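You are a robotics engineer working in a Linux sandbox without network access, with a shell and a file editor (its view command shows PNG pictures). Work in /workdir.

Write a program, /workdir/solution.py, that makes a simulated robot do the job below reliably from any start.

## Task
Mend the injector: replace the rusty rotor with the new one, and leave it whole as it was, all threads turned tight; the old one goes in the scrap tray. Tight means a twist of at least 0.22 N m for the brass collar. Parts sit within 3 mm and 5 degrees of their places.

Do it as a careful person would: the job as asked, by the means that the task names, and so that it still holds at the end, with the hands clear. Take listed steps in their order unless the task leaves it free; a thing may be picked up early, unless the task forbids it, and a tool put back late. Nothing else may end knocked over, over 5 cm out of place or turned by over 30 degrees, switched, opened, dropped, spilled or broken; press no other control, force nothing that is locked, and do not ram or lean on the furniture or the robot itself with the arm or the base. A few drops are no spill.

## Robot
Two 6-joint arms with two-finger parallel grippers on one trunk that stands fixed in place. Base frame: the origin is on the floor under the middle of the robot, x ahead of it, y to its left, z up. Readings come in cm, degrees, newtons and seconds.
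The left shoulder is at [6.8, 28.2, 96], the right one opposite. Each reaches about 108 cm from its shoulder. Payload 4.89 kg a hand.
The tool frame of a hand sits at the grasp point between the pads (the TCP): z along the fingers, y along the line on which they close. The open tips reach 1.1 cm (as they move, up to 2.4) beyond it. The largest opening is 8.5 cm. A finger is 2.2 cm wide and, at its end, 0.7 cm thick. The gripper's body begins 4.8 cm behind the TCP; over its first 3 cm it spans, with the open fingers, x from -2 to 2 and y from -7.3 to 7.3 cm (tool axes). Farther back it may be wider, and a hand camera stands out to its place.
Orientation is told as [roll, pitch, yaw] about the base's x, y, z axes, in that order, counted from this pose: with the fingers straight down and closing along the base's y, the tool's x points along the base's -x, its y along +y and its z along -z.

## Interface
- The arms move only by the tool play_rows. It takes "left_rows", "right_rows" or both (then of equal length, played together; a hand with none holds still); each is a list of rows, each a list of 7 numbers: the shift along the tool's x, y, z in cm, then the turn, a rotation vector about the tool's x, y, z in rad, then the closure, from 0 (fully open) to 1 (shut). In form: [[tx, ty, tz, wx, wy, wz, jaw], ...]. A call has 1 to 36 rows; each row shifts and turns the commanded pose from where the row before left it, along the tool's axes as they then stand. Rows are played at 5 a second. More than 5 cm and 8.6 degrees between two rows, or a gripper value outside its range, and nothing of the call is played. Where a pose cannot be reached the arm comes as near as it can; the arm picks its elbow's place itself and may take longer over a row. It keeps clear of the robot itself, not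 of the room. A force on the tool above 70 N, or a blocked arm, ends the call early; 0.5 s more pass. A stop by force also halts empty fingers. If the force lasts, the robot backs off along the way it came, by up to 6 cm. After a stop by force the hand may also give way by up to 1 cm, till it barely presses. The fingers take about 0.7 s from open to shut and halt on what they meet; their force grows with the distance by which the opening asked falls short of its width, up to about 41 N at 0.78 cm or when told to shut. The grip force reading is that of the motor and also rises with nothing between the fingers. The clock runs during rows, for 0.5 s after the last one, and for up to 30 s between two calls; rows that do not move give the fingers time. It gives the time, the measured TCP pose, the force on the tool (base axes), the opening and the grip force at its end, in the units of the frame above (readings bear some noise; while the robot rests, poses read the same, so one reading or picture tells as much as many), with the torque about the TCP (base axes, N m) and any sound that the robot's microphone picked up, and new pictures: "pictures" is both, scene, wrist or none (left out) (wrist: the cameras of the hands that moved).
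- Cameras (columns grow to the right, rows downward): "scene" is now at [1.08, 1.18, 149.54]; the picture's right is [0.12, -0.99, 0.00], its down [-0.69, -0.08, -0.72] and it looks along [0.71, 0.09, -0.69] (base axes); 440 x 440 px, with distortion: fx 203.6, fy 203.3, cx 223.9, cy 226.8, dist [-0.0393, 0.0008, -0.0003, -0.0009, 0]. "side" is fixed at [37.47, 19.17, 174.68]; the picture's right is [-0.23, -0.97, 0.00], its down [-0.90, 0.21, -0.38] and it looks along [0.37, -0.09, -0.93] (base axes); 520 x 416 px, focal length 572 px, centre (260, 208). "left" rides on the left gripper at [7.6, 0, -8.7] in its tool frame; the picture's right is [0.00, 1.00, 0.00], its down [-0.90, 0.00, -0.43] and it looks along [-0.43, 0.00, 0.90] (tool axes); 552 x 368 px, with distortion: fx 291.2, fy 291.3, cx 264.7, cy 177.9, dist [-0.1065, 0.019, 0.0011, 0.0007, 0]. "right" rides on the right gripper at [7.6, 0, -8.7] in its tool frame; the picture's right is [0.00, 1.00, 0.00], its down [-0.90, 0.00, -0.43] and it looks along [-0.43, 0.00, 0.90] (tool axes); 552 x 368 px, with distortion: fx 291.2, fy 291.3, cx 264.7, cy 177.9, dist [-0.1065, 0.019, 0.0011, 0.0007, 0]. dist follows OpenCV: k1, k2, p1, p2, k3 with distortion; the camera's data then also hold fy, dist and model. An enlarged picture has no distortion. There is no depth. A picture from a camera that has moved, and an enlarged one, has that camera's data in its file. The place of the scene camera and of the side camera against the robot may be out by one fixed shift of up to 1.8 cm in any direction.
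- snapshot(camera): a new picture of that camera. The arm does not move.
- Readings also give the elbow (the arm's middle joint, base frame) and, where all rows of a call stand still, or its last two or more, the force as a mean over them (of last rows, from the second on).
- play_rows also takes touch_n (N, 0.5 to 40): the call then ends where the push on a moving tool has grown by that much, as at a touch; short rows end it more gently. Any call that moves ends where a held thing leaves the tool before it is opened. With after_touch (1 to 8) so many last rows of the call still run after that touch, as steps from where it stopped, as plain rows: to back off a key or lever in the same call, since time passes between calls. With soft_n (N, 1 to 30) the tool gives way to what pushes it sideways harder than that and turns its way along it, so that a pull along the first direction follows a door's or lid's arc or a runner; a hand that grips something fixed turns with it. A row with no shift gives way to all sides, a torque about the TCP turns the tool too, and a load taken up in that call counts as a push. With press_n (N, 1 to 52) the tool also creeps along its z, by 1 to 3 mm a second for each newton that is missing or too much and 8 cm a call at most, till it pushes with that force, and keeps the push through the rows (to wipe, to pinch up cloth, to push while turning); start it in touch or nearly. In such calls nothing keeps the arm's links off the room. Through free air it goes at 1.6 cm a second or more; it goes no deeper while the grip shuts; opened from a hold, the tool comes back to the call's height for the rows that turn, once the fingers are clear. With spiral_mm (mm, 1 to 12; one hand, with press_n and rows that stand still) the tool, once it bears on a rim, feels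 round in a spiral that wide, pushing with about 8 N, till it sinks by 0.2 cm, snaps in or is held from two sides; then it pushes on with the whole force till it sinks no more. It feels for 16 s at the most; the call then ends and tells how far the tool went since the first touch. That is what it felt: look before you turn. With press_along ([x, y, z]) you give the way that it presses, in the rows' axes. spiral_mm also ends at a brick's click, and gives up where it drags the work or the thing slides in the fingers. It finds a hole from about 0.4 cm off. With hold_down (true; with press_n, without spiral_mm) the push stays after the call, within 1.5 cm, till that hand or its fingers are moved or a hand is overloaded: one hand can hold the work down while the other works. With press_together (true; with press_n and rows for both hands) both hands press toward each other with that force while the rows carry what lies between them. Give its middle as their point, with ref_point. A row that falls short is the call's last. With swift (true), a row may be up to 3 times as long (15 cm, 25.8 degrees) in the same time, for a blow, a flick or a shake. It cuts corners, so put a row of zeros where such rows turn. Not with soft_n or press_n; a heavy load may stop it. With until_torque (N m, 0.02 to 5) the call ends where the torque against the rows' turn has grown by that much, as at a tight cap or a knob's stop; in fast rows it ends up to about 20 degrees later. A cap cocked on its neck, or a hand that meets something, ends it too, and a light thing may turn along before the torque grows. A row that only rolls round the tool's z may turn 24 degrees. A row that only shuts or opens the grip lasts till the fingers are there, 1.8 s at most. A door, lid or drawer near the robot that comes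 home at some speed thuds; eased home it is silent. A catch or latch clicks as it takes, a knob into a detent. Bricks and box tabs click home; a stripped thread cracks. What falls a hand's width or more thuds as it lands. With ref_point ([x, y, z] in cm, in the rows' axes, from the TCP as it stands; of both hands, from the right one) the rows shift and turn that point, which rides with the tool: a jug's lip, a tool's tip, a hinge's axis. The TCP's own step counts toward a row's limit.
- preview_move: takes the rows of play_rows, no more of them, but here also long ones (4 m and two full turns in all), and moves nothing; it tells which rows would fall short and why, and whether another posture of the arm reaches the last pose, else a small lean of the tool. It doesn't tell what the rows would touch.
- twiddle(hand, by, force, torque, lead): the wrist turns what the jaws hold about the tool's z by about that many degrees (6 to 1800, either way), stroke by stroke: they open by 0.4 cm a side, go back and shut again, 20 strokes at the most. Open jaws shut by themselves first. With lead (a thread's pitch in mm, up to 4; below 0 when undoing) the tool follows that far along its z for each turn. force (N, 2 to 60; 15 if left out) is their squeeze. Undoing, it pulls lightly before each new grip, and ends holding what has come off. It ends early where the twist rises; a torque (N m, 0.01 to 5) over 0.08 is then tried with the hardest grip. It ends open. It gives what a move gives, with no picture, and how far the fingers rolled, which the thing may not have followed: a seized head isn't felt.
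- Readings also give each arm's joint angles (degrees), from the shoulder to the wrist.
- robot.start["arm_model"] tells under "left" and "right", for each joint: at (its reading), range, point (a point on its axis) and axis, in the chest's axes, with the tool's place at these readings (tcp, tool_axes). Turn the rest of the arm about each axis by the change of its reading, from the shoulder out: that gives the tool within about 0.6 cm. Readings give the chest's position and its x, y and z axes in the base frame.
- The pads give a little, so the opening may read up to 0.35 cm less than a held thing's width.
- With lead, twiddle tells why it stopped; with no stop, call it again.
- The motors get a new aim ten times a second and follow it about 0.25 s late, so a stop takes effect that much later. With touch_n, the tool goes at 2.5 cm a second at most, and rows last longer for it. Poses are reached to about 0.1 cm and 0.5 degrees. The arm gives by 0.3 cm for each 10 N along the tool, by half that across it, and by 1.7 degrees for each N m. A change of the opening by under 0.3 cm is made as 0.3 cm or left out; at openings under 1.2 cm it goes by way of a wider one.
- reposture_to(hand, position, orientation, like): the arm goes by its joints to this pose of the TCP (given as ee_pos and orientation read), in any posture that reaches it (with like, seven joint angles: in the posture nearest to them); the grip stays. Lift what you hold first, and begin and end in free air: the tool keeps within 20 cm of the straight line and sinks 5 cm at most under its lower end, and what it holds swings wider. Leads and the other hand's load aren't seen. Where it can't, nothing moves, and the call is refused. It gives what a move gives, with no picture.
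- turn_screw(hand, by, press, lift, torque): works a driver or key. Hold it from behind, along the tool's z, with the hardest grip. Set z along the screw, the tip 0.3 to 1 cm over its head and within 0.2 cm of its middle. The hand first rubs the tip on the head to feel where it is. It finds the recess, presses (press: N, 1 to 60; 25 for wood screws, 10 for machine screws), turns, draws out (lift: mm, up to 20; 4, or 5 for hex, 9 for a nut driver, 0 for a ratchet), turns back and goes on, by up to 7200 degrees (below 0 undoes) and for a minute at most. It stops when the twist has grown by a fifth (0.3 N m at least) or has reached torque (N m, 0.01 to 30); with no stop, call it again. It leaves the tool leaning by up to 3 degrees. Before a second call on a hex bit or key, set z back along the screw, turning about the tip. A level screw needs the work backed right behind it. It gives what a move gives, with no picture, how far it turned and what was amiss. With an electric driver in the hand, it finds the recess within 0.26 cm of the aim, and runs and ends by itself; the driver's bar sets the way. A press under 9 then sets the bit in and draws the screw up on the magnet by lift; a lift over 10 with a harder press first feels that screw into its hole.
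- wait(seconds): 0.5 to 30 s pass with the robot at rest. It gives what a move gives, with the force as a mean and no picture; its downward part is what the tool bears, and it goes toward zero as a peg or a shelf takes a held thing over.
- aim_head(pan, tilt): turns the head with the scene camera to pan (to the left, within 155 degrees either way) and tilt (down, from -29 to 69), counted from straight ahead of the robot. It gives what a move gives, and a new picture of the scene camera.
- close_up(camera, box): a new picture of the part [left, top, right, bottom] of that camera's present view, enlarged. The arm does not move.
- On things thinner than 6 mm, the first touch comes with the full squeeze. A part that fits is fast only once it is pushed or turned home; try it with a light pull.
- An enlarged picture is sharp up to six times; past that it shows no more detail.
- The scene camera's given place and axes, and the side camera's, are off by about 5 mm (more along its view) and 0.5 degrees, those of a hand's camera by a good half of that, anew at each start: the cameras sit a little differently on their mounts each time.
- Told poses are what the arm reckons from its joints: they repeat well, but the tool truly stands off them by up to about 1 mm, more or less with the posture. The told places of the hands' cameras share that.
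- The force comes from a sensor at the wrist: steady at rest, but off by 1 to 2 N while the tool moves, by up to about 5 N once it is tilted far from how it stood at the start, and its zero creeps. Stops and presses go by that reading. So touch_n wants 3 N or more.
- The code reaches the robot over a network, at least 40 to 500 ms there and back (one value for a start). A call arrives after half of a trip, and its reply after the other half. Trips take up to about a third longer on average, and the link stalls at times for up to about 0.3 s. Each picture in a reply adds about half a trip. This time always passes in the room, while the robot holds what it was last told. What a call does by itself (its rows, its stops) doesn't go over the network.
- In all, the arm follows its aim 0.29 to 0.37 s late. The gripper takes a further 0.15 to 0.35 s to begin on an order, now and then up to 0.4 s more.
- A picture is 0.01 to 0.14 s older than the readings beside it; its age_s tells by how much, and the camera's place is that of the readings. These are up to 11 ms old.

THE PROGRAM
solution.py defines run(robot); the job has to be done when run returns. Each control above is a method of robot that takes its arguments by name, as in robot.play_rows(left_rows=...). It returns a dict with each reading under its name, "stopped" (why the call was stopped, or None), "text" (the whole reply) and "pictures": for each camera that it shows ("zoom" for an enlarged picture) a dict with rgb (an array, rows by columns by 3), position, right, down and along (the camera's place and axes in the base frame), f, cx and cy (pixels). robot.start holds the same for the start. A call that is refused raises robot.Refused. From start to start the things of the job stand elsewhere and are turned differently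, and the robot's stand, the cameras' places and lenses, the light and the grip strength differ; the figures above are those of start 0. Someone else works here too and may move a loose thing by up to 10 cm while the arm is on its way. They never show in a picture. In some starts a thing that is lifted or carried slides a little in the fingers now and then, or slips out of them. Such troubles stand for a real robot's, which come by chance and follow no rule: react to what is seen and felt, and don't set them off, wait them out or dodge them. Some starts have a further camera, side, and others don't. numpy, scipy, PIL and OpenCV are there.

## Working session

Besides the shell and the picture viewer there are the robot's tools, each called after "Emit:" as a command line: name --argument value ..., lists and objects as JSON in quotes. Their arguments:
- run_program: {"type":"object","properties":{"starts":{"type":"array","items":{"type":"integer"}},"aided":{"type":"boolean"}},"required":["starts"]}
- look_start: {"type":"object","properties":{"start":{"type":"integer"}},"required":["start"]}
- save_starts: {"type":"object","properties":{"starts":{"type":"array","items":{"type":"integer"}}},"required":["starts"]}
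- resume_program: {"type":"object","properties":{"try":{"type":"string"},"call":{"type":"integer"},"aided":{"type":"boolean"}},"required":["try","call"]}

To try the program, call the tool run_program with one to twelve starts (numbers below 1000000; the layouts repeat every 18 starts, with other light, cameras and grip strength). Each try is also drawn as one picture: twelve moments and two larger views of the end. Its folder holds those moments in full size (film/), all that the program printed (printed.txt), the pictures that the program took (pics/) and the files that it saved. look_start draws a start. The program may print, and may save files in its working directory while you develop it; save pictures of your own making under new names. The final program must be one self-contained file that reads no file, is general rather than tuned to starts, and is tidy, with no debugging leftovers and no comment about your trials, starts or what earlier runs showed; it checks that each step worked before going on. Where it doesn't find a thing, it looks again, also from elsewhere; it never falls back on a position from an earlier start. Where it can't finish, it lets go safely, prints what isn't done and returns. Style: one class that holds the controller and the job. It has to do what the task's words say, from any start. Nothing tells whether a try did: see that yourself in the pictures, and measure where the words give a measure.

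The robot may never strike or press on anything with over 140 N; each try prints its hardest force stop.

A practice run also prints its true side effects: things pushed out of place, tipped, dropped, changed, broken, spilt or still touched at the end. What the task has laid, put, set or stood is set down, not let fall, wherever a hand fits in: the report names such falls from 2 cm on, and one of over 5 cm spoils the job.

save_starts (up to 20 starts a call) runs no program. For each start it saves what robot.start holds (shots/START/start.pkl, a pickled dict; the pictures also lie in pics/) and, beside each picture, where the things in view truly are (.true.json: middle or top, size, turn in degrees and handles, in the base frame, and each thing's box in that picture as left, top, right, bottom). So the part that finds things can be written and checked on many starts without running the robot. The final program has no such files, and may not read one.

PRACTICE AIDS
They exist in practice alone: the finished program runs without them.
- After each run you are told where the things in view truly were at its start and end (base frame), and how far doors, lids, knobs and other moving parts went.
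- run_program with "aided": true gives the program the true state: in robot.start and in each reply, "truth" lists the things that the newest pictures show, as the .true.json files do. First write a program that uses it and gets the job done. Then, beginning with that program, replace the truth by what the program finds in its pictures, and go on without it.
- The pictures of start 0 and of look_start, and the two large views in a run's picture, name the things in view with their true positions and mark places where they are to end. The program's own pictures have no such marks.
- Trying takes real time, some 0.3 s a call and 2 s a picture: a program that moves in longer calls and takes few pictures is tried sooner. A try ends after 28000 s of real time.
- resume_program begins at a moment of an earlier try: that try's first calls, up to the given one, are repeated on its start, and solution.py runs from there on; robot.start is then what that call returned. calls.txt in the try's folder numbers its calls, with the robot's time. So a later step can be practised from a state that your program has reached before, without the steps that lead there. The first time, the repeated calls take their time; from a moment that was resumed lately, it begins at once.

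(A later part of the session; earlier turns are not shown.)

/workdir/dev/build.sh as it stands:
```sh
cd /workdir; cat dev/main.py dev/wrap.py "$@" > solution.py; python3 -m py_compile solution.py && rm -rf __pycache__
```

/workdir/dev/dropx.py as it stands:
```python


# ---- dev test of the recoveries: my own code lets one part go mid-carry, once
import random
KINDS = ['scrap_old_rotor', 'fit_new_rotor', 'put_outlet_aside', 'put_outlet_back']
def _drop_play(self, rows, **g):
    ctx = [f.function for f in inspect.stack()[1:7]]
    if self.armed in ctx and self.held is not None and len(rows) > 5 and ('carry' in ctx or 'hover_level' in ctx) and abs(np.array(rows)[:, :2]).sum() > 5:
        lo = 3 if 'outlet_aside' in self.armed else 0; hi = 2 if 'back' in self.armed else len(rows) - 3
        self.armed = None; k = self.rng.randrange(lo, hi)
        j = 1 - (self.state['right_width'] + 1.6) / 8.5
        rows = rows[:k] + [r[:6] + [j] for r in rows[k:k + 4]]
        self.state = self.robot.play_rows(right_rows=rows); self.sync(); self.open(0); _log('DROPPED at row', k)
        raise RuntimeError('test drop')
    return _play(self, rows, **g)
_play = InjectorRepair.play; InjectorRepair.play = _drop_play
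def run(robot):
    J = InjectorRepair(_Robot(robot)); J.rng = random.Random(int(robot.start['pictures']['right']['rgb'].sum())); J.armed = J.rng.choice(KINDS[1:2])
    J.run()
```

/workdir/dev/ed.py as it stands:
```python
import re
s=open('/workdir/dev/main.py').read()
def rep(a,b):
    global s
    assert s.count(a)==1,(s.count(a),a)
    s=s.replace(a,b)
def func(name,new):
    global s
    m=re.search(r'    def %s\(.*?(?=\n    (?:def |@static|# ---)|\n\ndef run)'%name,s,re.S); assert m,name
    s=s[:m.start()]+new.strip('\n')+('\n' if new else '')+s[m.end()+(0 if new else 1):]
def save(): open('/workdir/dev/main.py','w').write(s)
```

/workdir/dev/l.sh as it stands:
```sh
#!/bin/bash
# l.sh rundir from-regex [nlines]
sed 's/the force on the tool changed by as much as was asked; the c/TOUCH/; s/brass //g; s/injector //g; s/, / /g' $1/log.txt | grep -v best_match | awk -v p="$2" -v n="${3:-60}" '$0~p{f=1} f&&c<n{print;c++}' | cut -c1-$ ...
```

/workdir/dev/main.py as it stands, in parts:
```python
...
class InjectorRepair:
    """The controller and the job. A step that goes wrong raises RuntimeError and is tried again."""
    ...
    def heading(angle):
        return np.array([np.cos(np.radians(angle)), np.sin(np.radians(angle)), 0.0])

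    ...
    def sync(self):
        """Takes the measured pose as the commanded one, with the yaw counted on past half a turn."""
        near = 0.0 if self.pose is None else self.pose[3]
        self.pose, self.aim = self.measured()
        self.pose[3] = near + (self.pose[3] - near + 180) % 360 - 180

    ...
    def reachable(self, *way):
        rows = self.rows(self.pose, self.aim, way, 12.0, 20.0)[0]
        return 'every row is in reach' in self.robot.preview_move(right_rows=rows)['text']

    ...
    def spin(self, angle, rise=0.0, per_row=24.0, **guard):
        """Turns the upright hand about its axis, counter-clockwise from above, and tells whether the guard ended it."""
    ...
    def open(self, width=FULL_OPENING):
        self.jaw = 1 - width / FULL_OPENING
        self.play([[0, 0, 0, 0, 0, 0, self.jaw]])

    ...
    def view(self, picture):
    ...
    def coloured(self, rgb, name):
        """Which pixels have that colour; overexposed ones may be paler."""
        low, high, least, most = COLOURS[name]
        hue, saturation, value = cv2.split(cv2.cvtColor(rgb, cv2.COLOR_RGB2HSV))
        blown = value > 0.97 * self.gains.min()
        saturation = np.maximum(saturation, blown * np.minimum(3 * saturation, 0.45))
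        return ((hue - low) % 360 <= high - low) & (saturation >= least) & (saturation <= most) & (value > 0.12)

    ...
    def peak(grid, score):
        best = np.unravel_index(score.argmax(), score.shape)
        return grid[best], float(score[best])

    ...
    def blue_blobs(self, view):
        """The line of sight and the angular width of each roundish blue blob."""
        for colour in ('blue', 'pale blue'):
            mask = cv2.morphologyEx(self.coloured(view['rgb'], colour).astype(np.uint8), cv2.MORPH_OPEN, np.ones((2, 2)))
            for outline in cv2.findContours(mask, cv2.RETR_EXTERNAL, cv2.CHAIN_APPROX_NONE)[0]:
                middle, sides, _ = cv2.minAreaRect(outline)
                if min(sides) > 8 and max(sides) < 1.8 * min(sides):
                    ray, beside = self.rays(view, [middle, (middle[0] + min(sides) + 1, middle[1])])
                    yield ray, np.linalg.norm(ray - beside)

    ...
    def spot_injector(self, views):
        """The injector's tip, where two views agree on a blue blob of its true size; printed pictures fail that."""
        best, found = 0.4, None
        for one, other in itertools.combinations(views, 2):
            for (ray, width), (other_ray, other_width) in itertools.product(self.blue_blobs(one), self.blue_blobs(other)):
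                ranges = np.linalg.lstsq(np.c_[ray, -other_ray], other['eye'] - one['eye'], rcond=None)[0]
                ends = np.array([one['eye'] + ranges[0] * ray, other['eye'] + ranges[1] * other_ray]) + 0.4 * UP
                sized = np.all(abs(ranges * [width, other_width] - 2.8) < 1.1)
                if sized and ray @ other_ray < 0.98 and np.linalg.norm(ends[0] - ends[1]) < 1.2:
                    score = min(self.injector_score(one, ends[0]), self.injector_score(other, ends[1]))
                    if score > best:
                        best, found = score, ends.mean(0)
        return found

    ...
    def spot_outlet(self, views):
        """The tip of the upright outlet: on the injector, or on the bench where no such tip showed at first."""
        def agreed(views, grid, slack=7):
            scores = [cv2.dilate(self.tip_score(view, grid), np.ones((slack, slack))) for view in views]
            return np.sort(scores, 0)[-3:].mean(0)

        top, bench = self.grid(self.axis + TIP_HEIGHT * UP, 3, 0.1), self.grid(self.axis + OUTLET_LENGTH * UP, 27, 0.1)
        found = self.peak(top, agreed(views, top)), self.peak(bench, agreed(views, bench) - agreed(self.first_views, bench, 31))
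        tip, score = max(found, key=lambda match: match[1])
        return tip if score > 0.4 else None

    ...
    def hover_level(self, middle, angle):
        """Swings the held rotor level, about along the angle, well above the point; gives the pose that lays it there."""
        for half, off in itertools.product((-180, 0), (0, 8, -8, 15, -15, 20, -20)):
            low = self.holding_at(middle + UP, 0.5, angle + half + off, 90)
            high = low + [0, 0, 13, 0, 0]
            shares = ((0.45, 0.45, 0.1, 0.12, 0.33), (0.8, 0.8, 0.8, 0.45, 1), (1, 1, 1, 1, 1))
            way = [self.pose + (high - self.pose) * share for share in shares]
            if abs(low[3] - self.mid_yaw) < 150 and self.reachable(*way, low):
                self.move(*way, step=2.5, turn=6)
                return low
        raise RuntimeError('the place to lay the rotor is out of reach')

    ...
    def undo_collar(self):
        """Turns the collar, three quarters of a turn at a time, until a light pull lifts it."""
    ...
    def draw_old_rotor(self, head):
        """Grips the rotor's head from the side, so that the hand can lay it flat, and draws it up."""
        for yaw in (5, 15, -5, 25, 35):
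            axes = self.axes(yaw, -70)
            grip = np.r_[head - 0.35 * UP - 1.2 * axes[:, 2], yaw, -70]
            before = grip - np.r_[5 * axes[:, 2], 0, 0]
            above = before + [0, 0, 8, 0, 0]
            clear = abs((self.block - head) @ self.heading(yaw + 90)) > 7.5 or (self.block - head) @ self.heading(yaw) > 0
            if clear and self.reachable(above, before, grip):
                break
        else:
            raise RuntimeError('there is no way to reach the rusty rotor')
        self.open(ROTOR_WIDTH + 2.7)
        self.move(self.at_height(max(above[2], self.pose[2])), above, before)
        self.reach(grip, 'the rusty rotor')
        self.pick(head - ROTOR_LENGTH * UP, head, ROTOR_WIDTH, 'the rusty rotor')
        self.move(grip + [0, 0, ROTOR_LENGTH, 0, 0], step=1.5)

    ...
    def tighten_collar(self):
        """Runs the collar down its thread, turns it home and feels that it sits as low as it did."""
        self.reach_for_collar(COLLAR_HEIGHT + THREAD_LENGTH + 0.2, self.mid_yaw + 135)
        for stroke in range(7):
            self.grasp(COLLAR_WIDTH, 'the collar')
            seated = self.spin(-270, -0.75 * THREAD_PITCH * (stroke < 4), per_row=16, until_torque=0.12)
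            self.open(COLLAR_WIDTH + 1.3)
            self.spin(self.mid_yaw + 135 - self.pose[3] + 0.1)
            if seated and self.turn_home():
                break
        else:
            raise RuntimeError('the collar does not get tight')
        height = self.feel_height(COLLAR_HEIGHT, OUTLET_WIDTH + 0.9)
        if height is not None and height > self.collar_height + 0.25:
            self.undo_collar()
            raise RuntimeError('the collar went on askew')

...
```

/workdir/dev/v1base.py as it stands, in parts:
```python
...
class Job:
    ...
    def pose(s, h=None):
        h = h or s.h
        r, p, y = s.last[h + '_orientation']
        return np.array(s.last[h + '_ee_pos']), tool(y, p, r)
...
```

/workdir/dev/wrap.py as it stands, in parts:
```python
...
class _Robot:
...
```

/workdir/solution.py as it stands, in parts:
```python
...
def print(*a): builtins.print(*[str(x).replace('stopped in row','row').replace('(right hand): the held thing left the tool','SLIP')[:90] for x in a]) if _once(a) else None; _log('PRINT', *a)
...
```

```bash
cd /workdir; cat > /tmp/e.py <<'E'
exec(open('/workdir/dev/ed.py').read())
rep('''            mask = cv2.morphologyEx(self.coloured(view['rgb'], colour).astype(np.uint8), cv2.MORPH_OPEN, np.ones((2, 2)))
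''','''            mask = self.coloured(view['rgb'], colour).astype(np.uint8)
            mask = cv2.morphologyEx(mask, cv2.MORPH_OPEN, np.ones((2, 2)))
''')
rep('''            for (ray, width), (other_ray, other_width) in itertools.product(self.blue_blobs(one), self.blue_blobs(other)):
''','''            pairs = itertools.product(self.blue_blobs(one), self.blue_blobs(other))
            for (ray, width), (other_ray, other_width) in pairs:
''')
rep('''        found = self.peak(top, agreed(views, top)), self.peak(bench, agreed(views, bench) - agreed(self.first_views, bench, 31))
''','''        found = [self.peak(top, agreed(views, top)),
                 self.peak(bench, agreed(views, bench) - agreed(self.first_views, bench, 31))]
''')
rep('''"""Swings the held rotor level, about along the angle, well above the point; gives the pose that lays it there."""''',
    '''"""Swings the held rotor level, about along the angle, above the point; gives the pose that lays it there."""''')
rep('''            clear = abs((self.block - head) @ self.heading(yaw + 90)) > 7.5 or (self.block - head) @ self.heading(yaw) > 0
            if clear and self.reachable(above, before, grip):''','''            ahead, aside = ((self.block - head) @ self.heading(way) for way in (yaw, yaw + 90))
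            if (ahead > 0 or abs(aside) > 7.5) and self.reachable(above, before, grip):''')
save()
E
python3 /tmp/e.py; awk 'length>120{print FILENAME": "FNR": "length}' dev/main.py
cat > dev/stale.py <<'E'


# ---- dev test: the remembered places of the tray and of the parked outlet are put out by up to 10 cm
_scrap, _back = InjectorRepair.scrap_old_rotor, InjectorRepair.put_outlet_back
def _scrap2(self):
    if not hasattr(self, 'a'):
        self.a = self.rng.uniform(60, 220); self.tray = self.tray[0] + 10 * self.heading(self.a), self.tray[1]
    _scrap(self)
def _back2(self):
    if not hasattr(self, 'b'):
        self.b = self.rng.uniform(90, 270); self.outlet = self.outlet + self.rng.uniform(3, 10) * self.heading(self.b)
    _back(self)
InjectorRepair.scrap_old_rotor, InjectorRepair.put_outlet_back = _scrap2, _back2
def run(robot):
    J = InjectorRepair(_Robot(robot)); J.rng = random.Random(int(robot.start['pictures']['right']['rgb'].sum())); J.armed = J.rng.choice([KINDS[0], None])
    J.run()
E
dev/build.sh dev/dropx.py dev/stale.py
```

```text
(no output)
```

Emit:
run_program --starts '[152,153,154,155,156,157,158,159,160,161]' --aided true

```text
start 152: the program ran to its end; ended at 514 s after 314 calls; force stops 0; side effects: none; picture: runs/025_start152/film.png
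truly, at the start (base frame, cm): new rotor middle [71.1, -13.8, 79.6], turned -135.0 degrees; injector outlet middle [81.3, -2.8, 88.6], turned -135.0 degrees; brass collar middle [81.3, -2.8, 85.7], turned -135.0 degrees; worm scrap top [79.9, 16.2, 74.4], turned -133.0 degrees; scrap tray middle [79.9, 16.2, 75.7], turned -133.0 degrees
truly, at the end (base frame, cm): new rotor middle [81.3, -2.8, 82.6], turned -131.0 degrees; injector outlet middle [81.4, -2.9, 88.6], turned -134.0 degrees; brass collar middle [81.3, -2.8, 85.7], turned -131.0 degrees; rusty rotor middle [80.6, 16.1, 75.4], turned 145.0 degrees; worm scrap top [79.9, 16.3, 74.4], turned -133.0 degrees; injector leaflet middle [94.2, -16.8, 87.3], turned -131.0 degrees; scrap tray middle [79.9, 16.3, 75.7], turned -133.0 degrees
The injector is mended.

start 153: the program ran to its end; ended at 519 s after 325 calls; force stops 0; side effects: none; picture: runs/025_start153/film.png
truly, at the start (base frame, cm): new rotor middle [71.1, -20.9, 79.6], turned -135.0 degrees; injector outlet middle [81.3, -9.9, 88.6], turned -135.0 degrees; brass collar middle [81.3, -9.9, 85.7], turned -135.0 degrees; worm scrap top [79.9, 9.2, 74.4], turned -133.0 degrees
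truly, at the end (base frame, cm): new rotor middle [81.3, -9.9, 82.6], turned -135.0 degrees; injector outlet middle [81.3, -9.8, 88.6], turned -135.0 degrees; brass collar middle [81.3, -9.9, 85.7], turned -135.0 degrees; rusty rotor middle [80.7, 8.9, 75.4], turned -43.0 degrees; worm scrap top [79.9, 9.2, 74.4], turned -133.0 degrees; injector leaflet middle [96.8, -22.6, 87.3], turned -126.0 degrees; scrap tray middle [79.9, 9.2, 75.7], turned -133.0 degrees
The injector is mended.

start 154: the program ran to its end; ended at 617 s after 452 calls; force stops 0; side effects: worm worn was dropped, not set down; picture: runs/025_start154/film.png
truly, at the start (base frame, cm): new rotor middle [67.5, -24.4, 79.6], turned -135.0 degrees; injector outlet middle [77.8, -13.4, 88.6], turned -135.0 degrees; brass collar middle [77.8, -13.4, 85.7], turned -135.0 degrees; worm scrap top [76.4, 5.7, 74.4], turned -133.0 degrees
truly, at the end (base frame, cm): new rotor middle [67.5, -24.4, 79.6], turned -135.0 degrees; injector outlet middle [64.3, -6.4, 76.8], turned -139.0 degrees; brass collar middle [64.2, -6.4, 75.1], turned 140.0 degrees; rusty rotor middle [98.3, 7.5, 75.0], turned 12.0 degrees; worm scrap top [74.0, 7.1, 74.4], turned -144.0 degrees; scrap tray middle [74.0, 7.1, 75.7], turned -144.0 degrees; injector leaflet middle [95.7, -26.2, 87.3], turned -144.0 degrees
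undo the collar and put the outlet aside: row 3 SLIP
lay the rusty rotor in the scrap tray: test drop
lay the rusty rotor in the scrap tray: the fingers find no room by the rusty rotor
Not done: lay the rusty rotor in the scrap tray; fit the new rotor; put the outlet back; t

start 155: the program ran to its end; ended at 588 s after 321 calls; force stops 0; side effects: none; picture: runs/025_start155/film.png
truly, at the start (base frame, cm): new rotor middle [71.1, -13.8, 79.6], turned -135.0 degrees; injector outlet middle [81.3, -2.8, 88.6], turned -135.0 degrees; brass collar middle [81.3, -2.8, 85.7], turned -135.0 degrees; worm scrap top [79.9, 16.2, 74.4], turned -133.0 degrees
truly, at the end (base frame, cm): new rotor middle [81.3, -2.8, 82.6], turned -135.0 degrees; injector outlet middle [81.3, -2.8, 88.6], turned -130.0 degrees; brass collar middle [81.3, -2.8, 85.7], turned 123.0 degrees; rusty rotor middle [79.5, 15.1, 75.4], turned 142.0 degrees; worm scrap top [79.5, 15.8, 74.4], turned -133.0 degrees; scrap tray middle [79.5, 15.8, 75.7], turned -133.0 degrees; injector leaflet middle [98.9, -16.7, 87.3], turned -135.0 degrees
The injector is mended.

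start 156: the program ran to its end; ended at 586 s after 404 calls; force stops 0; side effects: none; picture: runs/025_start156/film.png
truly, at the start (base frame, cm): new rotor middle [71.1, -13.8, 79.6], turned -135.0 degrees; injector outlet middle [81.3, -2.8, 88.6], turned -135.0 degrees; brass collar middle [81.3, -2.8, 85.7], turned -135.0 degrees; worm scrap top [79.9, 16.2, 74.4], turned -133.0 degrees
truly, at the end (base frame, cm): new rotor middle [81.3, -2.9, 82.6], turned -135.0 degrees; injector outlet middle [81.2, -2.9, 88.6], turned -136.0 degrees; brass collar middle [81.3, -2.8, 85.7], turned 123.0 degrees; rusty rotor middle [80.3, 16.3, 75.4], turned 143.0 degrees; worm scrap top [79.9, 16.2, 74.4], turned -133.0 degrees; scrap tray middle [79.9, 16.2, 75.7], turned -133.0 degrees; injector leaflet middle [106.3, -15.6, 87.3], turned -127.0 degrees
lay the rusty rotor in the scrap tray: the place to lay the rotor is out of reach
fit the new rotor: a pose is out of reach
The injector is mended.

start 157: the program ran to its end; ended at 519 s after 315 calls; force stops 0; side effects: none; picture: runs/025_start157/film.png
truly, at the start (base frame, cm): new rotor middle [71.1, -20.9, 79.6], turned -135.0 degrees; injector outlet middle [81.3, -9.9, 88.6], turned -135.0 degrees; brass collar middle [81.3, -9.9, 85.7], turned -135.0 degrees; worm scrap top [79.9, 9.2, 74.4], turned -133.0 degrees
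truly, at the end (base frame, cm): new rotor middle [81.3, -10.0, 82.6], turned -135.0 degrees; injector outlet middle [81.4, -9.8, 88.6], turned -134.0 degrees; brass collar middle [81.3, -9.9, 85.7], turned 135.0 degrees; rusty rotor middle [80.2, 9.4, 75.4], turned 137.0 degrees; worm scrap top [79.9, 9.2, 74.4], turned -133.0 degrees; scrap tray middle [79.9, 9.2, 75.7], turned -133.0 degrees; injector leaflet middle [102.9, -24.2, 87.3], turned -139.0 degrees
The injector is mended.

start 158: the program ran to its end; ended at 568 s after 359 calls; force stops 0; side effects: none; picture: runs/025_start158/film.png
truly, at the start (base frame, cm): new rotor middle [60.5, -24.4, 79.6], turned -135.0 degrees; injector outlet middle [70.7, -13.4, 88.6], turned -135.0 degrees; brass collar middle [70.7, -13.4, 85.7], turned -135.0 degrees; worm scrap top [69.3, 5.7, 74.4], turned -133.0 degrees; injector leaflet middle [88.2, -29.7, 87.3], turned -125.0 degrees
truly, at the end (base frame, cm): new rotor middle [70.6, -13.4, 82.6], turned -135.0 degrees; injector outlet middle [70.7, -13.4, 88.6], turned -135.0 degrees; brass collar middle [70.7, -13.4, 85.7], turned -119.0 degrees; rusty rotor middle [71.0, 4.4, 75.4], turned 142.0 degrees; worm scrap top [70.9, 4.4, 74.4], turned -127.0 degrees; scrap tray middle [70.9, 4.4, 75.7], turned -127.0 degrees; injector leaflet middle [88.2, -29.7, 87.3], turned -125.0 degrees
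lay the rusty rotor in the scrap tray: test drop
The injector is mended.

start 159: the program ran to its end; ended at 624 s after 404 calls; force stops 0; side effects: none; picture: runs/025_start159/film.png
truly, at the start (base frame, cm): new rotor middle [74.6, -17.3, 79.6], turned -135.0 degrees; injector outlet middle [84.9, -6.4, 88.6], turned -135.0 degrees; brass collar middle [84.9, -6.4, 85.7], turned -135.0 degrees; worm scrap top [83.4, 12.7, 74.4], turned -133.0 degrees; scrap tray middle [83.4, 12.7, 75.7], turned -133.0 degrees
truly, at the end (base frame, cm): new rotor middle [84.9, -6.4, 82.6], turned -135.0 degrees; injector outlet middle [84.8, -6.3, 88.6], turned -134.0 degrees; brass collar middle [84.9, -6.4, 85.7], turned 126.0 degrees; rusty rotor middle [83.3, 13.4, 75.4], turned 138.0 degrees; worm scrap top [83.4, 12.7, 74.4], turned -133.0 degrees; scrap tray middle [83.4, 12.7, 75.7], turned -133.0 degrees; injector leaflet middle [107.1, -22.2, 87.3], turned -133.0 degrees
lay the rusty rotor in the scrap tray: the place to lay the rotor is out of reach
fit the new rotor: a pose is out of reach
The injector is mended.

start 160: the program ran to its end; ended at 498 s after 319 calls; force stops 0; side effects: none; picture: runs/025_start160/film.png
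truly, at the start (base frame, cm): new rotor middle [71.1, -27.9, 79.6], turned -135.0 degrees; injector outlet middle [81.3, -17.0, 88.6], turned -135.0 degrees; brass collar middle [81.3, -17.0, 85.7], turned -135.0 degrees; worm scrap top [79.9, 2.1, 74.4], turned -133.0 degrees
truly, at the end (base frame, cm): new rotor middle [81.3, -17.0, 82.6], turned -135.0 degrees; injector outlet middle [81.3, -17.0, 88.6], turned -135.0 degrees; brass collar middle [81.3, -17.0, 85.7], turned 133.0 degrees; rusty rotor middle [79.6, 0.9, 75.4], turned 138.0 degrees; worm scrap top [79.6, 1.8, 74.4], turned -133.0 degrees; scrap tray middle [79.6, 1.8, 75.7], turned -133.0 degrees; injector leaflet middle [101.4, -31.3, 87.3], turned -145.0 degrees
The injector is mended.

start 161: the program ran to its end; ended at 525 s after 319 calls; force stops 0; side effects: none; picture: runs/025_start161/film.png
truly, at the start (base frame, cm): new rotor middle [60.5, -24.4, 79.6], turned -135.0 degrees; injector outlet middle [70.7, -13.5, 88.6], turned -135.0 degrees; brass collar middle [70.7, -13.5, 85.7], turned -135.0 degrees; worm scrap top [69.3, 5.6, 74.4], turned -133.0 degrees; scrap tray middle [69.3, 5.6, 75.7], turned -133.0 degrees
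truly, at the end (base frame, cm): new rotor middle [70.7, -13.5, 82.6], turned -135.0 degrees; injector outlet middle [70.7, -13.4, 88.6], turned -132.0 degrees; brass collar middle [70.7, -13.5, 85.7], turned 133.0 degrees; rusty rotor middle [69.8, 5.5, 75.4], turned 137.0 degrees; worm scrap top [69.3, 5.6, 74.4], turned -133.0 degrees; injector leaflet middle [85.3, -23.0, 87.3], turned -133.0 degrees; scrap tray middle [69.3, 5.6, 75.7], turned -133.0 degrees
The injector is mended.
```

```bash
cd /workdir; for n in 156 159; do grep -B3 "PRINT fit the new rotor: a pose" runs/025_start$n/log.txt | sed -E 's/ T \[[^]]*\]//; s/gf [0-9.]+ //; s/_drop_play<//'| cut -c1-260; grep "move<lay<scrap" runs/025_start$n/log.txt | tail -1 | cut -c1-150; done; dev/l.sh runs/025_start154 DROPPED 200 300 | grep -E "= spot_ly|PREVIEW|ROW|stopped" | head -14 | cut -c1-170
```

```text
   = spot_lying_rotor (array([80.26, 16.03, 75.  ]), 54) 
   = in_tray True 
246 move<travel<feel_height t 336.6 [79.93, 16.01, 94.86] [0.0, 10.3, -127.0] F [1.2, 0.0, 0.6] w 3.55 q 156.2  right hand out of reach, approached as far as the arm can: row 2 (row 2: joint 3 at its end (1 is at the shoulder); short by 1.0 cm and 0.0 degrees)
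PRINT fit the new rotor: a pose is out of reach
243 _drop_play<move<lay<scrap_old_rotor<_scrap2 t 333.5 [80.04, 16.1, 90.19] [0.3, 9.8, -127.0] F [0.6, 0.5, -0.7] T [-0.1, 0.07, 0.0] w 3.55 gf 0.1 q
   = spot_lying_rotor (array([83.19, 13.35, 75.03]), 48) 
   = in_tray True 
244 move<travel<feel_height t 359.8 [83.3, 12.8, 92.1] [0.1, 10.4, -132.4] F [0.2, -0.5, 0.4] w 3.56 q 158.9  right hand out of reach, approached as far as the arm can: row 1 (row 1: joint 3 at its end (1 is at the shoulder); short by 1.0 cm and 0.0 degrees)
PRINT fit the new rotor: a pose is out of reach
241 _drop_play<move<lay<scrap_old_rotor<_scrap2 t 356.7 [83.41, 12.99, 90.22] [0.1, 10.1, -132.4] F [-0.1, -0.5, 0.5] T [0.04, 0.0, -0.01] w 3.56 gf 0
   = spot_lying_rotor (array([98.71  7.7  75.05]) 102) 
227 reachable<look<find_fallen_rotor<take_old_rotor<scrap_old_rotor<_scrap2 PREVIEW right hand would fall short: row 3 4 (row 3: joint 3 at its end (1 is at the shoulder)
228 reachable<look<find_fallen_rotor<take_old_rotor<scrap_old_rotor<_scrap2 PREVIEW right hand would fall short: row 4 (row 4: joint 3 at its end (1 is at the shoulder); 
233 reachable<look<find_fallen_rotor<take_old_rotor<scrap_old_rotor<_scrap2 PREVIEW right hand would fall short: row 2 3 4 5 6 (row 2: joint 3 at its end (1 is at the sho
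234 reachable<look<find_fallen_rotor<take_old_rotor<scrap_old_rotor<_scrap2 PREVIEW right hand would fall short: row 3 4 5 6 (row 3: joint 3 at its end (1 is at the shoul
235 reachable<look<find_fallen_rotor<take_old_rotor<scrap_old_rotor<_scrap2 PREVIEW right hand would fall short: row 4 5 6 (row 4: joint 3 at its end (1 is at the shoulde
238 reachable<look<find_fallen_rotor<take_old_rotor<scrap_old_rotor<_scrap2 PREVIEW right hand would fall short: row 1 2 3 (row 1: joint 3 at its end (1 is at the shoulde
239 reachable<look<find_fallen_rotor<take_old_rotor<scrap_old_rotor<_scrap2 PREVIEW right hand would fall short: row 2 3 (row 2: joint 3 at its end (1 is at the shoulder)
   = spot_lying_rotor (array([97.71  7.1  76.05]) 102) 
244 reachable<take_lying<take_old_rotor<scrap_old_rotor<_scrap2 PREVIEW right hand would fall short: row 2 3 4 5 6 7 8 (row 2: joint 3 at its end (1 is at the shoulder); 
245 reachable<take_lying<take_old_rotor<scrap_old_rotor<_scrap2 PREVIEW right hand would fall short: row 1 2 3 4 5 6 7 (row 1: joint 3 at its end (1 is at the shoulder); 
246 reachable<take_lying<take_old_rotor<scrap_old_rotor<_scrap2 PREVIEW right hand would fall short: row 2 3 4 5 6 7 8 (row 2: joint 3 at its end (1 is at the shoulder); 
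247 reachable<take_lying<take_old_rotor<scrap_old_rotor<_scrap2 PREVIEW right hand would fall short: row 1 2 3 4 5 6 7 (row 1: joint 3 at its end (1 is at the shoulder); 
248 reachable<take_lying<take_old_rotor<scrap_old_rotor<_scrap2 PREVIEW right hand would fall short: row 3 4 5 6 7 8 (row 3: joint 3 at its end (1 is at the shoulder); sh
```

```bash
cd /workdir; cat > /tmp/e.py <<'E'
exec(open('/workdir/dev/ed.py').read())
rep('''        if height is not None and height > self.collar_height + 0.25:
            self.undo_collar()
            raise RuntimeError('the collar went on askew')''','''        if height is None or height > self.collar_height + 0.25:
            self.undo_collar()
            raise RuntimeError('the collar does not sit as it did')''')
rep('''        """Rests"""''','') if False else None
save()
E
python3 /tmp/e.py; cp dev/main.py dev/main_v026.py; cp dev/main.py solution.py; python3 -m py_compile solution.py; rm -rf __pycache__
```

```text
(no output)
```

Emit:
run_program --starts '[1000,1001,1002,1003,1004,1005,1006,1007,1008,1009,1010,1011]'

```text
start 1000: the program ran to its end; ended at 564 s after 295 calls; force stops 0; side effects: none; picture: runs/026_start1000/film.png
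truly, at the start (base frame, cm): new rotor middle [67.5, -24.4, 79.6], turned -135.0 degrees; injector outlet middle [77.8, -13.5, 88.6], turned -135.0 degrees; brass collar middle [77.8, -13.5, 85.7], turned -135.0 degrees; worm scrap top [76.4, 5.6, 74.4], turned -133.0 degrees; scrap tray middle [76.4, 5.6, 75.7], turned -133.0 degrees
truly, at the end (base frame, cm): new rotor middle [77.8, -13.5, 82.6], turned -135.0 degrees; injector outlet middle [77.7, -13.5, 88.6], turned -135.0 degrees; brass collar middle [77.8, -13.5, 85.7], turned 133.0 degrees; rusty rotor middle [77.2, 5.5, 75.4], turned -43.0 degrees; worm scrap top [76.4, 5.6, 74.4], turned -133.0 degrees; scrap tray middle [76.4, 5.6, 75.7], turned -133.0 degrees; injector leaflet middle [95.6, -26.2, 87.3], turned -144.0 degrees
The injector is mended.

start 1001: the program ran to its end; ended at 594 s after 292 calls; force stops 0; side effects: none; picture: runs/026_start1001/film.png
truly, at the start (base frame, cm): new rotor middle [71.1, -13.8, 79.6], turned -135.0 degrees; injector outlet middle [81.3, -2.8, 88.6], turned -135.0 degrees; brass collar middle [81.3, -2.8, 85.7], turned -135.0 degrees; worm scrap top [79.9, 16.2, 74.4], turned -133.0 degrees
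truly, at the end (base frame, cm): new rotor middle [81.4, -2.8, 82.6], turned -135.0 degrees; injector outlet middle [81.4, -2.9, 88.6], turned -134.0 degrees; brass collar middle [81.3, -2.8, 85.7], turned 135.0 degrees; rusty rotor middle [80.2, 16.8, 75.4], turned 145.0 degrees; worm scrap top [79.9, 16.3, 74.4], turned -133.0 degrees; scrap tray middle [79.9, 16.3, 75.7], turned -133.0 degrees; injector leaflet middle [98.9, -16.7, 87.3], turned -135.0 degrees
The injector is mended.

start 1002: the program ran to its end; ended at 465 s after 296 calls; force stops 0; side effects: none; picture: runs/026_start1002/film.png
truly, at the start (base frame, cm): new rotor middle [71.1, -13.8, 79.6], turned -135.0 degrees; injector outlet middle [81.3, -2.8, 88.6], turned -135.0 degrees; brass collar middle [81.3, -2.8, 85.7], turned -135.0 degrees; worm scrap top [79.9, 16.2, 74.4], turned -133.0 degrees; scrap tray middle [79.9, 16.2, 75.7], turned -133.0 degrees
truly, at the end (base frame, cm): new rotor middle [81.3, -2.9, 82.6], turned -135.0 degrees; injector outlet middle [81.3, -2.8, 88.6], turned -132.0 degrees; brass collar middle [81.3, -2.8, 85.7], turned 128.0 degrees; rusty rotor middle [80.9, 16.2, 75.4], turned -35.0 degrees; worm scrap top [79.9, 16.3, 74.4], turned -133.0 degrees; scrap tray middle [79.9, 16.3, 75.7], turned -133.0 degrees; injector leaflet middle [106.3, -15.6, 87.3], turned -127.0 degrees
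The injector is mended.

start 1003: the program ran to its end; ended at 442 s after 289 calls; force stops 0; side effects: none; picture: runs/026_start1003/film.png
truly, at the start (base frame, cm): new rotor middle [71.1, -20.9, 79.6], turned -135.0 degrees; injector outlet middle [81.3, -9.9, 88.6], turned -135.0 degrees; brass collar middle [81.3, -9.9, 85.7], turned -135.0 degrees; worm scrap top [79.9, 9.2, 74.4], turned -133.0 degrees
truly, at the end (base frame, cm): new rotor middle [81.3, -10.0, 82.6], turned -135.0 degrees; injector outlet middle [81.3, -10.0, 88.6], turned -134.0 degrees; brass collar middle [81.3, -9.9, 85.7], turned -129.0 degrees; rusty rotor middle [80.5, 9.4, 75.4], turned 137.0 degrees; worm scrap top [79.9, 9.2, 74.4], turned -133.0 degrees; scrap tray middle [79.9, 9.2, 75.7], turned -133.0 degrees; injector leaflet middle [102.9, -24.2, 87.3], turned -139.0 degrees
The injector is mended.

start 1004: the program ran to its end; ended at 509 s after 290 calls; force stops 0; side effects: none; picture: runs/026_start1004/film.png
truly, at the start (base frame, cm): new rotor middle [60.5, -24.4, 79.6], turned -135.0 degrees; injector outlet middle [70.7, -13.5, 88.6], turned -135.0 degrees; brass collar middle [70.7, -13.5, 85.7], turned -135.0 degrees; worm scrap top [69.3, 5.6, 74.4], turned -133.0 degrees
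truly, at the end (base frame, cm): new rotor middle [70.7, -13.4, 82.6], turned -135.0 degrees; injector outlet middle [70.7, -13.4, 88.6], turned -135.0 degrees; brass collar middle [70.7, -13.5, 85.7], turned -134.0 degrees; rusty rotor middle [69.2, 6.7, 75.4], turned 137.0 degrees; worm scrap top [69.3, 5.6, 74.4], turned -133.0 degrees; scrap tray middle [69.3, 5.6, 75.7], turned -133.0 degrees; injector leaflet middle [88.2, -29.8, 87.3], turned -125.0 degrees
The injector is mended.

start 1005: the program ran to its end; ended at 534 s after 292 calls; force stops 0; side effects: none; picture: runs/026_start1005/film.png
truly, at the start (base frame, cm): new rotor middle [74.6, -17.3, 79.6], turned -135.0 degrees; injector outlet middle [84.9, -6.4, 88.6], turned -135.0 degrees; brass collar middle [84.9, -6.4, 85.7], turned -135.0 degrees; worm scrap top [83.4, 12.7, 74.4], turned -133.0 degrees
truly, at the end (base frame, cm): new rotor middle [84.9, -6.3, 82.6], turned -135.0 degrees; injector outlet middle [84.9, -6.4, 88.6], turned -134.0 degrees; brass collar middle [84.9, -6.4, 85.7], turned 133.0 degrees; rusty rotor middle [84.5, 12.8, 75.4], turned 137.0 degrees; worm scrap top [83.4, 12.7, 74.4], turned -133.0 degrees; scrap tray middle [83.4, 12.7, 75.7], turned -133.0 degrees; injector leaflet middle [107.1, -22.2, 87.3], turned -133.0 degrees
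The injector is mended.

start 1006: the program ran to its end; ended at 514 s after 286 calls; force stops 0; side effects: none; picture: runs/026_start1006/film.png
truly, at the start (base frame, cm): new rotor middle [71.1, -27.9, 79.6], turned -135.0 degrees; injector outlet middle [81.3, -17.0, 88.6], turned -135.0 degrees; brass collar middle [81.3, -17.0, 85.7], turned -135.0 degrees; worm scrap top [79.9, 2.1, 74.4], turned -133.0 degrees
truly, at the end (base frame, cm): new rotor middle [81.3, -17.0, 82.6], turned -135.0 degrees; injector outlet middle [81.3, -17.0, 88.6], turned -131.0 degrees; brass collar middle [81.3, -17.0, 85.7], turned -132.0 degrees; rusty rotor middle [80.8, 2.0, 75.4], turned -43.0 degrees; worm scrap top [79.9, 2.1, 74.4], turned -133.0 degrees; scrap tray middle [79.9, 2.1, 75.7], turned -133.0 degrees; injector leaflet middle [101.3, -31.4, 87.3], turned -145.0 degrees
The injector is mended.

start 1007: the program ran to its end; ended at 526 s after 289 calls; force stops 0; side effects: none; picture: runs/026_start1007/film.png
truly, at the start (base frame, cm): new rotor middle [60.5, -24.4, 79.6], turned -135.0 degrees; injector outlet middle [70.7, -13.5, 88.6], turned -135.0 degrees; brass collar middle [70.7, -13.5, 85.7], turned -135.0 degrees; worm scrap top [69.3, 5.6, 74.4], turned -133.0 degrees
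truly, at the end (base frame, cm): new rotor middle [70.7, -13.5, 82.6], turned -135.0 degrees; injector outlet middle [70.7, -13.4, 88.6], turned -134.0 degrees; brass collar middle [70.7, -13.5, 85.7], turned -136.0 degrees; rusty rotor middle [69.9, 5.7, 75.4], turned 138.0 degrees; worm scrap top [69.3, 5.7, 74.4], turned -133.0 degrees; injector leaflet middle [85.3, -23.0, 87.3], turned -133.0 degrees; scrap tray middle [69.3, 5.7, 75.7], turned -133.0 degrees
The injector is mended.

start 1008: the program ran to its end; ended at 493 s after 295 calls; force stops 0; side effects: none; picture: runs/026_start1008/film.png
truly, at the start (base frame, cm): new rotor middle [64.0, -6.7, 79.6], turned -135.0 degrees; injector outlet middle [74.2, 4.2, 88.6], turned -135.0 degrees; brass collar middle [74.2, 4.2, 85.7], turned -135.0 degrees; worm scrap top [72.8, 23.3, 74.4], turned -133.0 degrees
truly, at the end (base frame, cm): new rotor middle [74.3, 4.1, 82.6], turned -135.0 degrees; injector outlet middle [74.2, 4.2, 88.6], turned -134.0 degrees; brass collar middle [74.2, 4.2, 85.7], turned 132.0 degrees; rusty rotor middle [73.3, 23.4, 75.4], turned 145.0 degrees; worm scrap top [72.8, 23.3, 74.4], turned -133.0 degrees; injector leaflet middle [88.1, -6.6, 87.3], turned -135.0 degrees; scrap tray middle [72.8, 23.3, 75.7], turned -133.0 degrees
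The injector is mended.

start 1009: the program ran to its end; ended at 468 s after 296 calls; force stops 0; side effects: none; picture: runs/026_start1009/film.png
truly, at the start (base frame, cm): new rotor middle [64.0, -13.8, 79.6], turned -135.0 degrees; injector outlet middle [74.2, -2.8, 88.6], turned -135.0 degrees; brass collar middle [74.2, -2.8, 85.7], turned -135.0 degrees; worm scrap top [72.8, 16.2, 74.4], turned -133.0 degrees; scrap tray middle [72.8, 16.2, 75.7], turned -133.0 degrees
truly, at the end (base frame, cm): new rotor middle [74.3, -2.8, 82.6], turned -135.0 degrees; injector outlet middle [74.2, -2.8, 88.6], turned -133.0 degrees; brass collar middle [74.2, -2.8, 85.7], turned 128.0 degrees; rusty rotor middle [73.7, 16.2, 75.4], turned -35.0 degrees; worm scrap top [72.8, 16.3, 74.4], turned -133.0 degrees; scrap tray middle [72.8, 16.3, 75.7], turned -133.0 degrees; injector leaflet middle [94.3, -13.7, 87.3], turned -141.0 degrees
The injector is mended.

start 1010: the program ran to its end; ended at 471 s after 286 calls; force stops 0; side effects: none; picture: runs/026_start1010/film.png
truly, at the start (base frame, cm): new rotor middle [67.5, -31.5, 79.6], turned -135.0 degrees; injector outlet middle [77.8, -20.5, 88.6], turned -135.0 degrees; brass collar middle [77.8, -20.5, 85.7], turned -135.0 degrees; worm scrap top [76.4, -1.4, 74.4], turned -133.0 degrees
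truly, at the end (base frame, cm): new rotor middle [77.8, -20.6, 82.6], turned -135.0 degrees; injector outlet middle [77.8, -20.6, 88.6], turned -134.0 degrees; brass collar middle [77.8, -20.5, 85.7], turned -134.0 degrees; rusty rotor middle [76.9, -1.1, 75.4], turned 137.0 degrees; worm scrap top [76.4, -1.4, 74.4], turned -133.0 degrees; scrap tray middle [76.4, -1.4, 75.7], turned -133.0 degrees; injector leaflet middle [98.8, -30.2, 87.3], turned -119.0 degrees
The injector is mended.

start 1011: the program ran to its end; ended at 572 s after 285 calls; force stops 0; side effects: none; picture: runs/026_start1011/film.png
truly, at the start (base frame, cm): new rotor middle [71.1, -20.9, 79.6], turned -135.0 degrees; injector outlet middle [81.3, -9.9, 88.6], turned -135.0 degrees; brass collar middle [81.3, -9.9, 85.7], turned -135.0 degrees; worm scrap top [79.9, 9.2, 74.4], turned -133.0 degrees
truly, at the end (base frame, cm): new rotor middle [81.4, -9.8, 82.6], turned -134.0 degrees; injector outlet middle [81.3, -9.8, 88.6], turned -136.0 degrees; brass collar middle [81.3, -9.9, 85.7], turned -73.0 degrees; rusty rotor middle [80.1, 9.7, 75.4], turned 137.0 degrees; worm scrap top [79.9, 9.2, 74.4], turned -133.0 degrees; scrap tray middle [79.9, 9.2, 75.7], turned -133.0 degrees; injector leaflet middle [99.9, -29.2, 87.3], turned -129.0 degrees
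The injector is mended.
```

```bash
cd /workdir; ls runs/026_start1011; wc -l runs/026_start1011/calls.txt; tail -42 runs/026_start1011/calls.txt | cut -c1-220; echo; tail -5 runs/026_start1010/calls.txt | cut -c1-200
```

```text
calls.txt
film
film.png
pics
printed.txt
solution.py
285 runs/026_start1011/calls.txt
244 466.9 s snapshot
245 467.6 s preview_move
246 470.9 s play_rows
247 472.2 s play_rows
248 472.7 s snapshot
249 474.8 s play_rows
250 480.7 s play_rows
251 482.0 s play_rows
252 485.1 s play_rows
253 487.7 s play_rows
254 492.2 s play_rows
255 493.9 s play_rows
256 497.4 s play_rows
257 500.0 s play_rows
258 506.1 s play_rows
259 508.2 s play_rows
260 511.7 s play_rows
261 514.1 s play_rows
262 519.8 s play_rows
263 521.5 s play_rows
264 525.0 s play_rows
265 527.6 s play_rows
266 532.2 s play_rows
267 533.9 s play_rows
268 537.2 s play_rows
269 539.8 s play_rows
270 541.3 s play_rows
271 543.2 s play_rows
272 544.9 s play_rows
273 546.2 s play_rows
274 552.6 s play_rows
275 554.5 s play_rows
276 555.8 s play_rows
277 558.9 s play_rows
278 561.2 s play_rows
279 562.7 s play_rows
280 565.2 s play_rows
281 566.6 s play_rows
282 567.1 s preview_move
283 568.8 s play_rows
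284 570.5 s play_rows
285 571.8 s play_rows

282 466.8 s play_rows
283 466.9 s preview_move
284 468.3 s play_rows
285 469.7 s play_rows
286 470.7 s play_rows
```

View /workdir/runs/026_start1011/film.png

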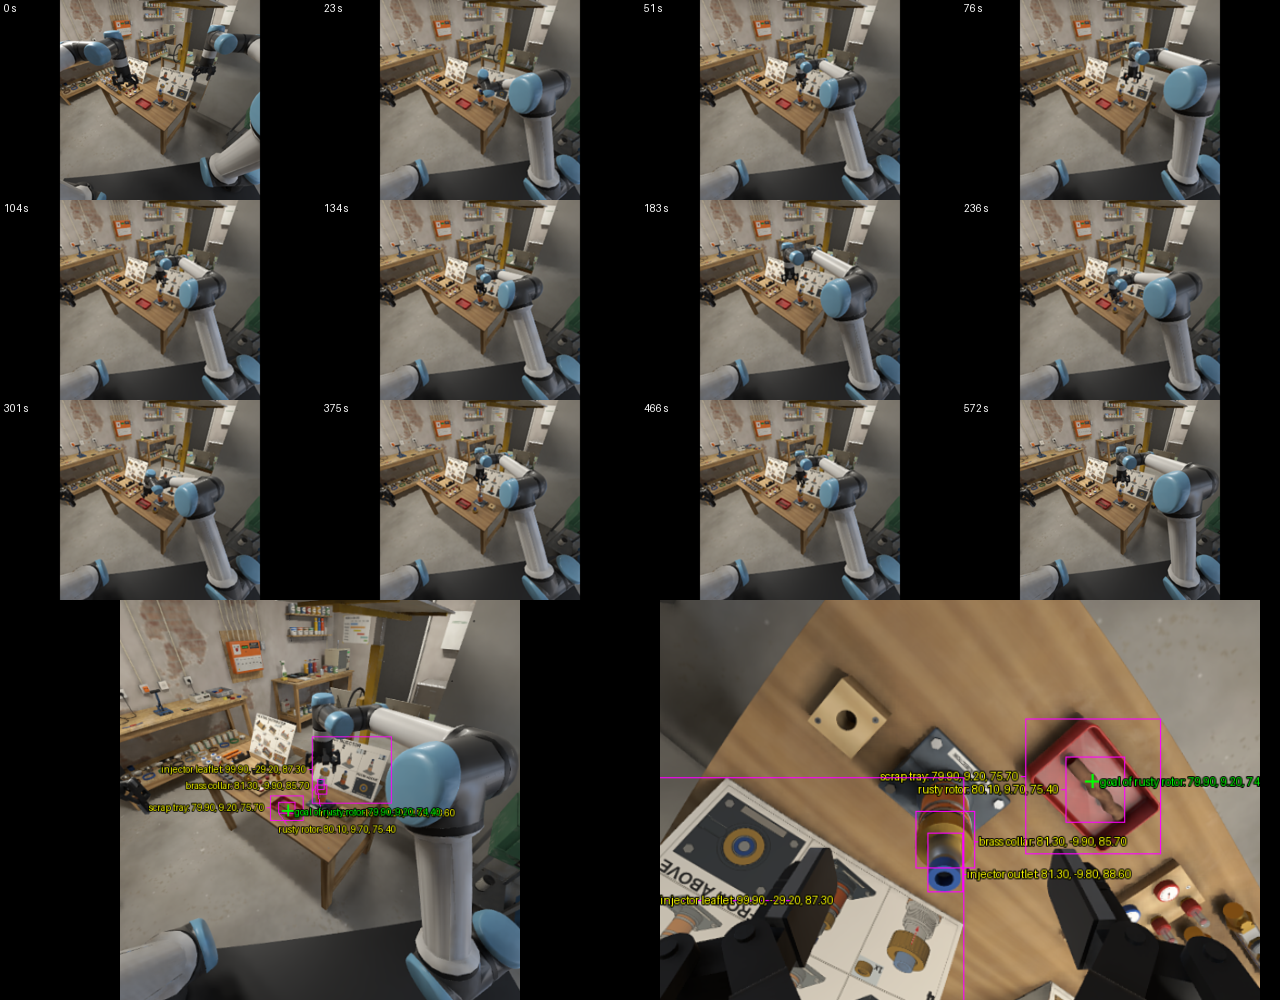

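```bash
cd /workdir; cat > dev/tq2.py <<'E'


def run(robot):
    J = InjectorRepair.__new__(InjectorRepair); J.robot = robot; J.state = robot.start; J.pose = None; J.jaw = 0.2; J.held = None
    J.sync()
    def truth():
        t = {t['name']: t for t in robot.snapshot(camera='right')['truth']}
        c = t.get('brass collar'); return c and (c['centre'], c['yaw'])
    print('start', J.pose.round(2), truth())
    idle = J.state['right_ft_torque'][2]
    J.open(0); print('w', J.state['right_width'], J.state['right_grasp_force'])
    for a in [-4] * 4 + [6] * 10 + [-6] * 12:
        J.spin(a, per_row=4)
        print(a, round(J.state['right_ft_torque'][2] - idle, 2), round(J.state['right_orientation'][2]), truth()[1], end=' | ')
E
cat dev/main.py dev/tq2.py > solution.py
```

```text
(no output)
```

Emit:
resume_program --try "runs/026_start1011" --call 274 --aided true

```text
start 1011: the program ran to its end; ended at 614 s after 54 calls; force stops 0; side effects: none; picture: runs/027_start1011/film.png
truly, at the start (base frame, cm): new rotor middle [71.1, -20.9, 79.6], turned -135.0 degrees; injector outlet middle [81.3, -9.9, 88.6], turned -135.0 degrees; brass collar middle [81.3, -9.9, 85.7], turned -135.0 degrees; worm scrap top [79.9, 9.2, 74.4], turned -133.0 degrees
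truly, at the end (base frame, cm): new rotor middle [81.4, -9.8, 82.6], turned -134.0 degrees; injector outlet middle [81.3, -9.8, 88.6], turned -136.0 degrees; brass collar middle [81.3, -9.9, 85.7], turned -73.0 degrees; rusty rotor middle [80.1, 9.7, 75.4], turned 137.0 degrees; worm scrap top [79.9, 9.2, 74.4], turned -133.0 degrees; scrap tray middle [79.9, 9.2, 75.7], turned -133.0 degrees; injector leaflet middle [99.9, -29.2, 87.3], turned -129.0 degrees; air vent middle [106.8, 14.9, 77.8], turned -135.0 degrees; blue thermometer middle [101.9, 19.9, 75.6], turned -135.0 degrees; red thermometer middle [96.9, 24.8, 75.6], turned -135.0 degrees
start [81.4  -9.98 95.07  0.3   0.1 ] ([81.3, -9.9, 85.7], -73.0)
w 0.0 36.5
-4 0.03 -4 -73.0 | -4 0.01 -8 -73.0 | -4 0.01 -12 -73.0 | -4 -0.01 -16 -73.0 | 6 0.0 -10 -73.0 | 6 0.01 -4 -73.0 | 6 0.01 2 -73.0 | 6 0.01 8 -73.0 | 6 0.01 14 -73.0 | 6 0.01 20 -73.0 | 6 0.02 26 -73.0 | 6 0.01 32 -73.0 | 6 0.01 38 -73.0 | 6 0.01 44 -73.0 | -6 0.0 38 -73.0 | -6 0.0 32 -73.0 | -6 0.0 26 -73.0 | -6 0.01 20 -73.0 | -6 0.0 14 -73.0 | -6 0.0 8 -73.0 | -6 0.0 2 -73.0 | -6 0.01 -4 -73.0 | -6 0.0 -10 -73.0 | -6 0.01 -16 -73.0 | -6 0.02 -22 -73.0 | -6 0.0 -28 -73.0 |
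```

Emit:
resume_program --try "runs/026_start1011" --call 273 --aided true

```text
start 1011: the program crashed; ended at 580 s after 29 calls; force stops 0; side effects: worm collar is still touched; picture: runs/028_start1011/film.png
truly, at the start (base frame, cm): new rotor middle [71.1, -20.9, 79.6], turned -135.0 degrees; injector outlet middle [81.3, -9.9, 88.6], turned -135.0 degrees; brass collar middle [81.3, -9.9, 85.7], turned -135.0 degrees; worm scrap top [79.9, 9.2, 74.4], turned -133.0 degrees
truly, at the end (base frame, cm): new rotor middle [81.4, -9.8, 82.6], turned -134.0 degrees; injector outlet middle [81.3, -9.8, 88.6], turned -136.0 degrees; brass collar middle [81.3, -9.9, 85.8], turned -17.0 degrees; rusty rotor middle [80.1, 9.7, 75.4], turned 137.0 degrees; worm scrap top [79.9, 9.2, 74.4], turned -133.0 degrees; scrap tray middle [79.9, 9.2, 75.7], turned -133.0 degrees; injector leaflet middle [99.9, -29.2, 87.3], turned -129.0 degrees; air vent middle [106.8, 14.9, 77.8], turned -135.0 degrees; blue thermometer middle [101.9, 19.9, 75.6], turned -135.0 degrees; red thermometer middle [96.9, 24.8, 75.6], turned -135.0 degrees; flow meter middle [111.9, 18.0, 77.7], turned -135.0 degrees; flow meter middle [108.0, 22.0, 77.7], turned -135.0 degrees; flow meter middle [104.0, 26.0, 77.7], turned -135.0 degrees
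start [ 81.39  -9.99  87.01 149.     0.5 ] ([81.3, -9.9, 85.7], -73.0)
w 5.59 44.8
-4 0.77 146 -73.0 | -4 0.57 142 -73.0 | -4 0.26 137 -73.0 | -4 0.22 133 -73.0 | 6 -0.4 138 -68.0 | 6 -0.3 144 -62.0 | 6 -0.2 150 -56.0 | 6 -0.12 157 -50.0 | 6 -0.04 163 -44.0 | 6 -0.05 169 -37.0 | 6 -0.03 175 -31.0 | 6 -0.04 -179 -26.0 | 6 -0.04 -173 -19.0 | Traceback (most recent call last):
  File "<frozen runpy>", line 203, in _run_module_as_main
  File "<frozen runpy>", line 88, in _run_code
  File "solution.py", line 852, in run
    J.spin(a, per_row=4)
    ~~~~~~^^^^^^^^^^^^^^
  File "solution.py", line 138, in spin
    ended = self.play([row] * count, **guard)
  File "solution.py", line 105, in play
    raise RuntimeError(stop.split(';')[0] if stop else 'a pose is out of reach')
RuntimeError: a pose is out of reach
```

```bash
cd /workdir; cp dev/main.py solution.py; cmp solution.py runs/026_start1000/solution.py && echo same
```

```text
same
```

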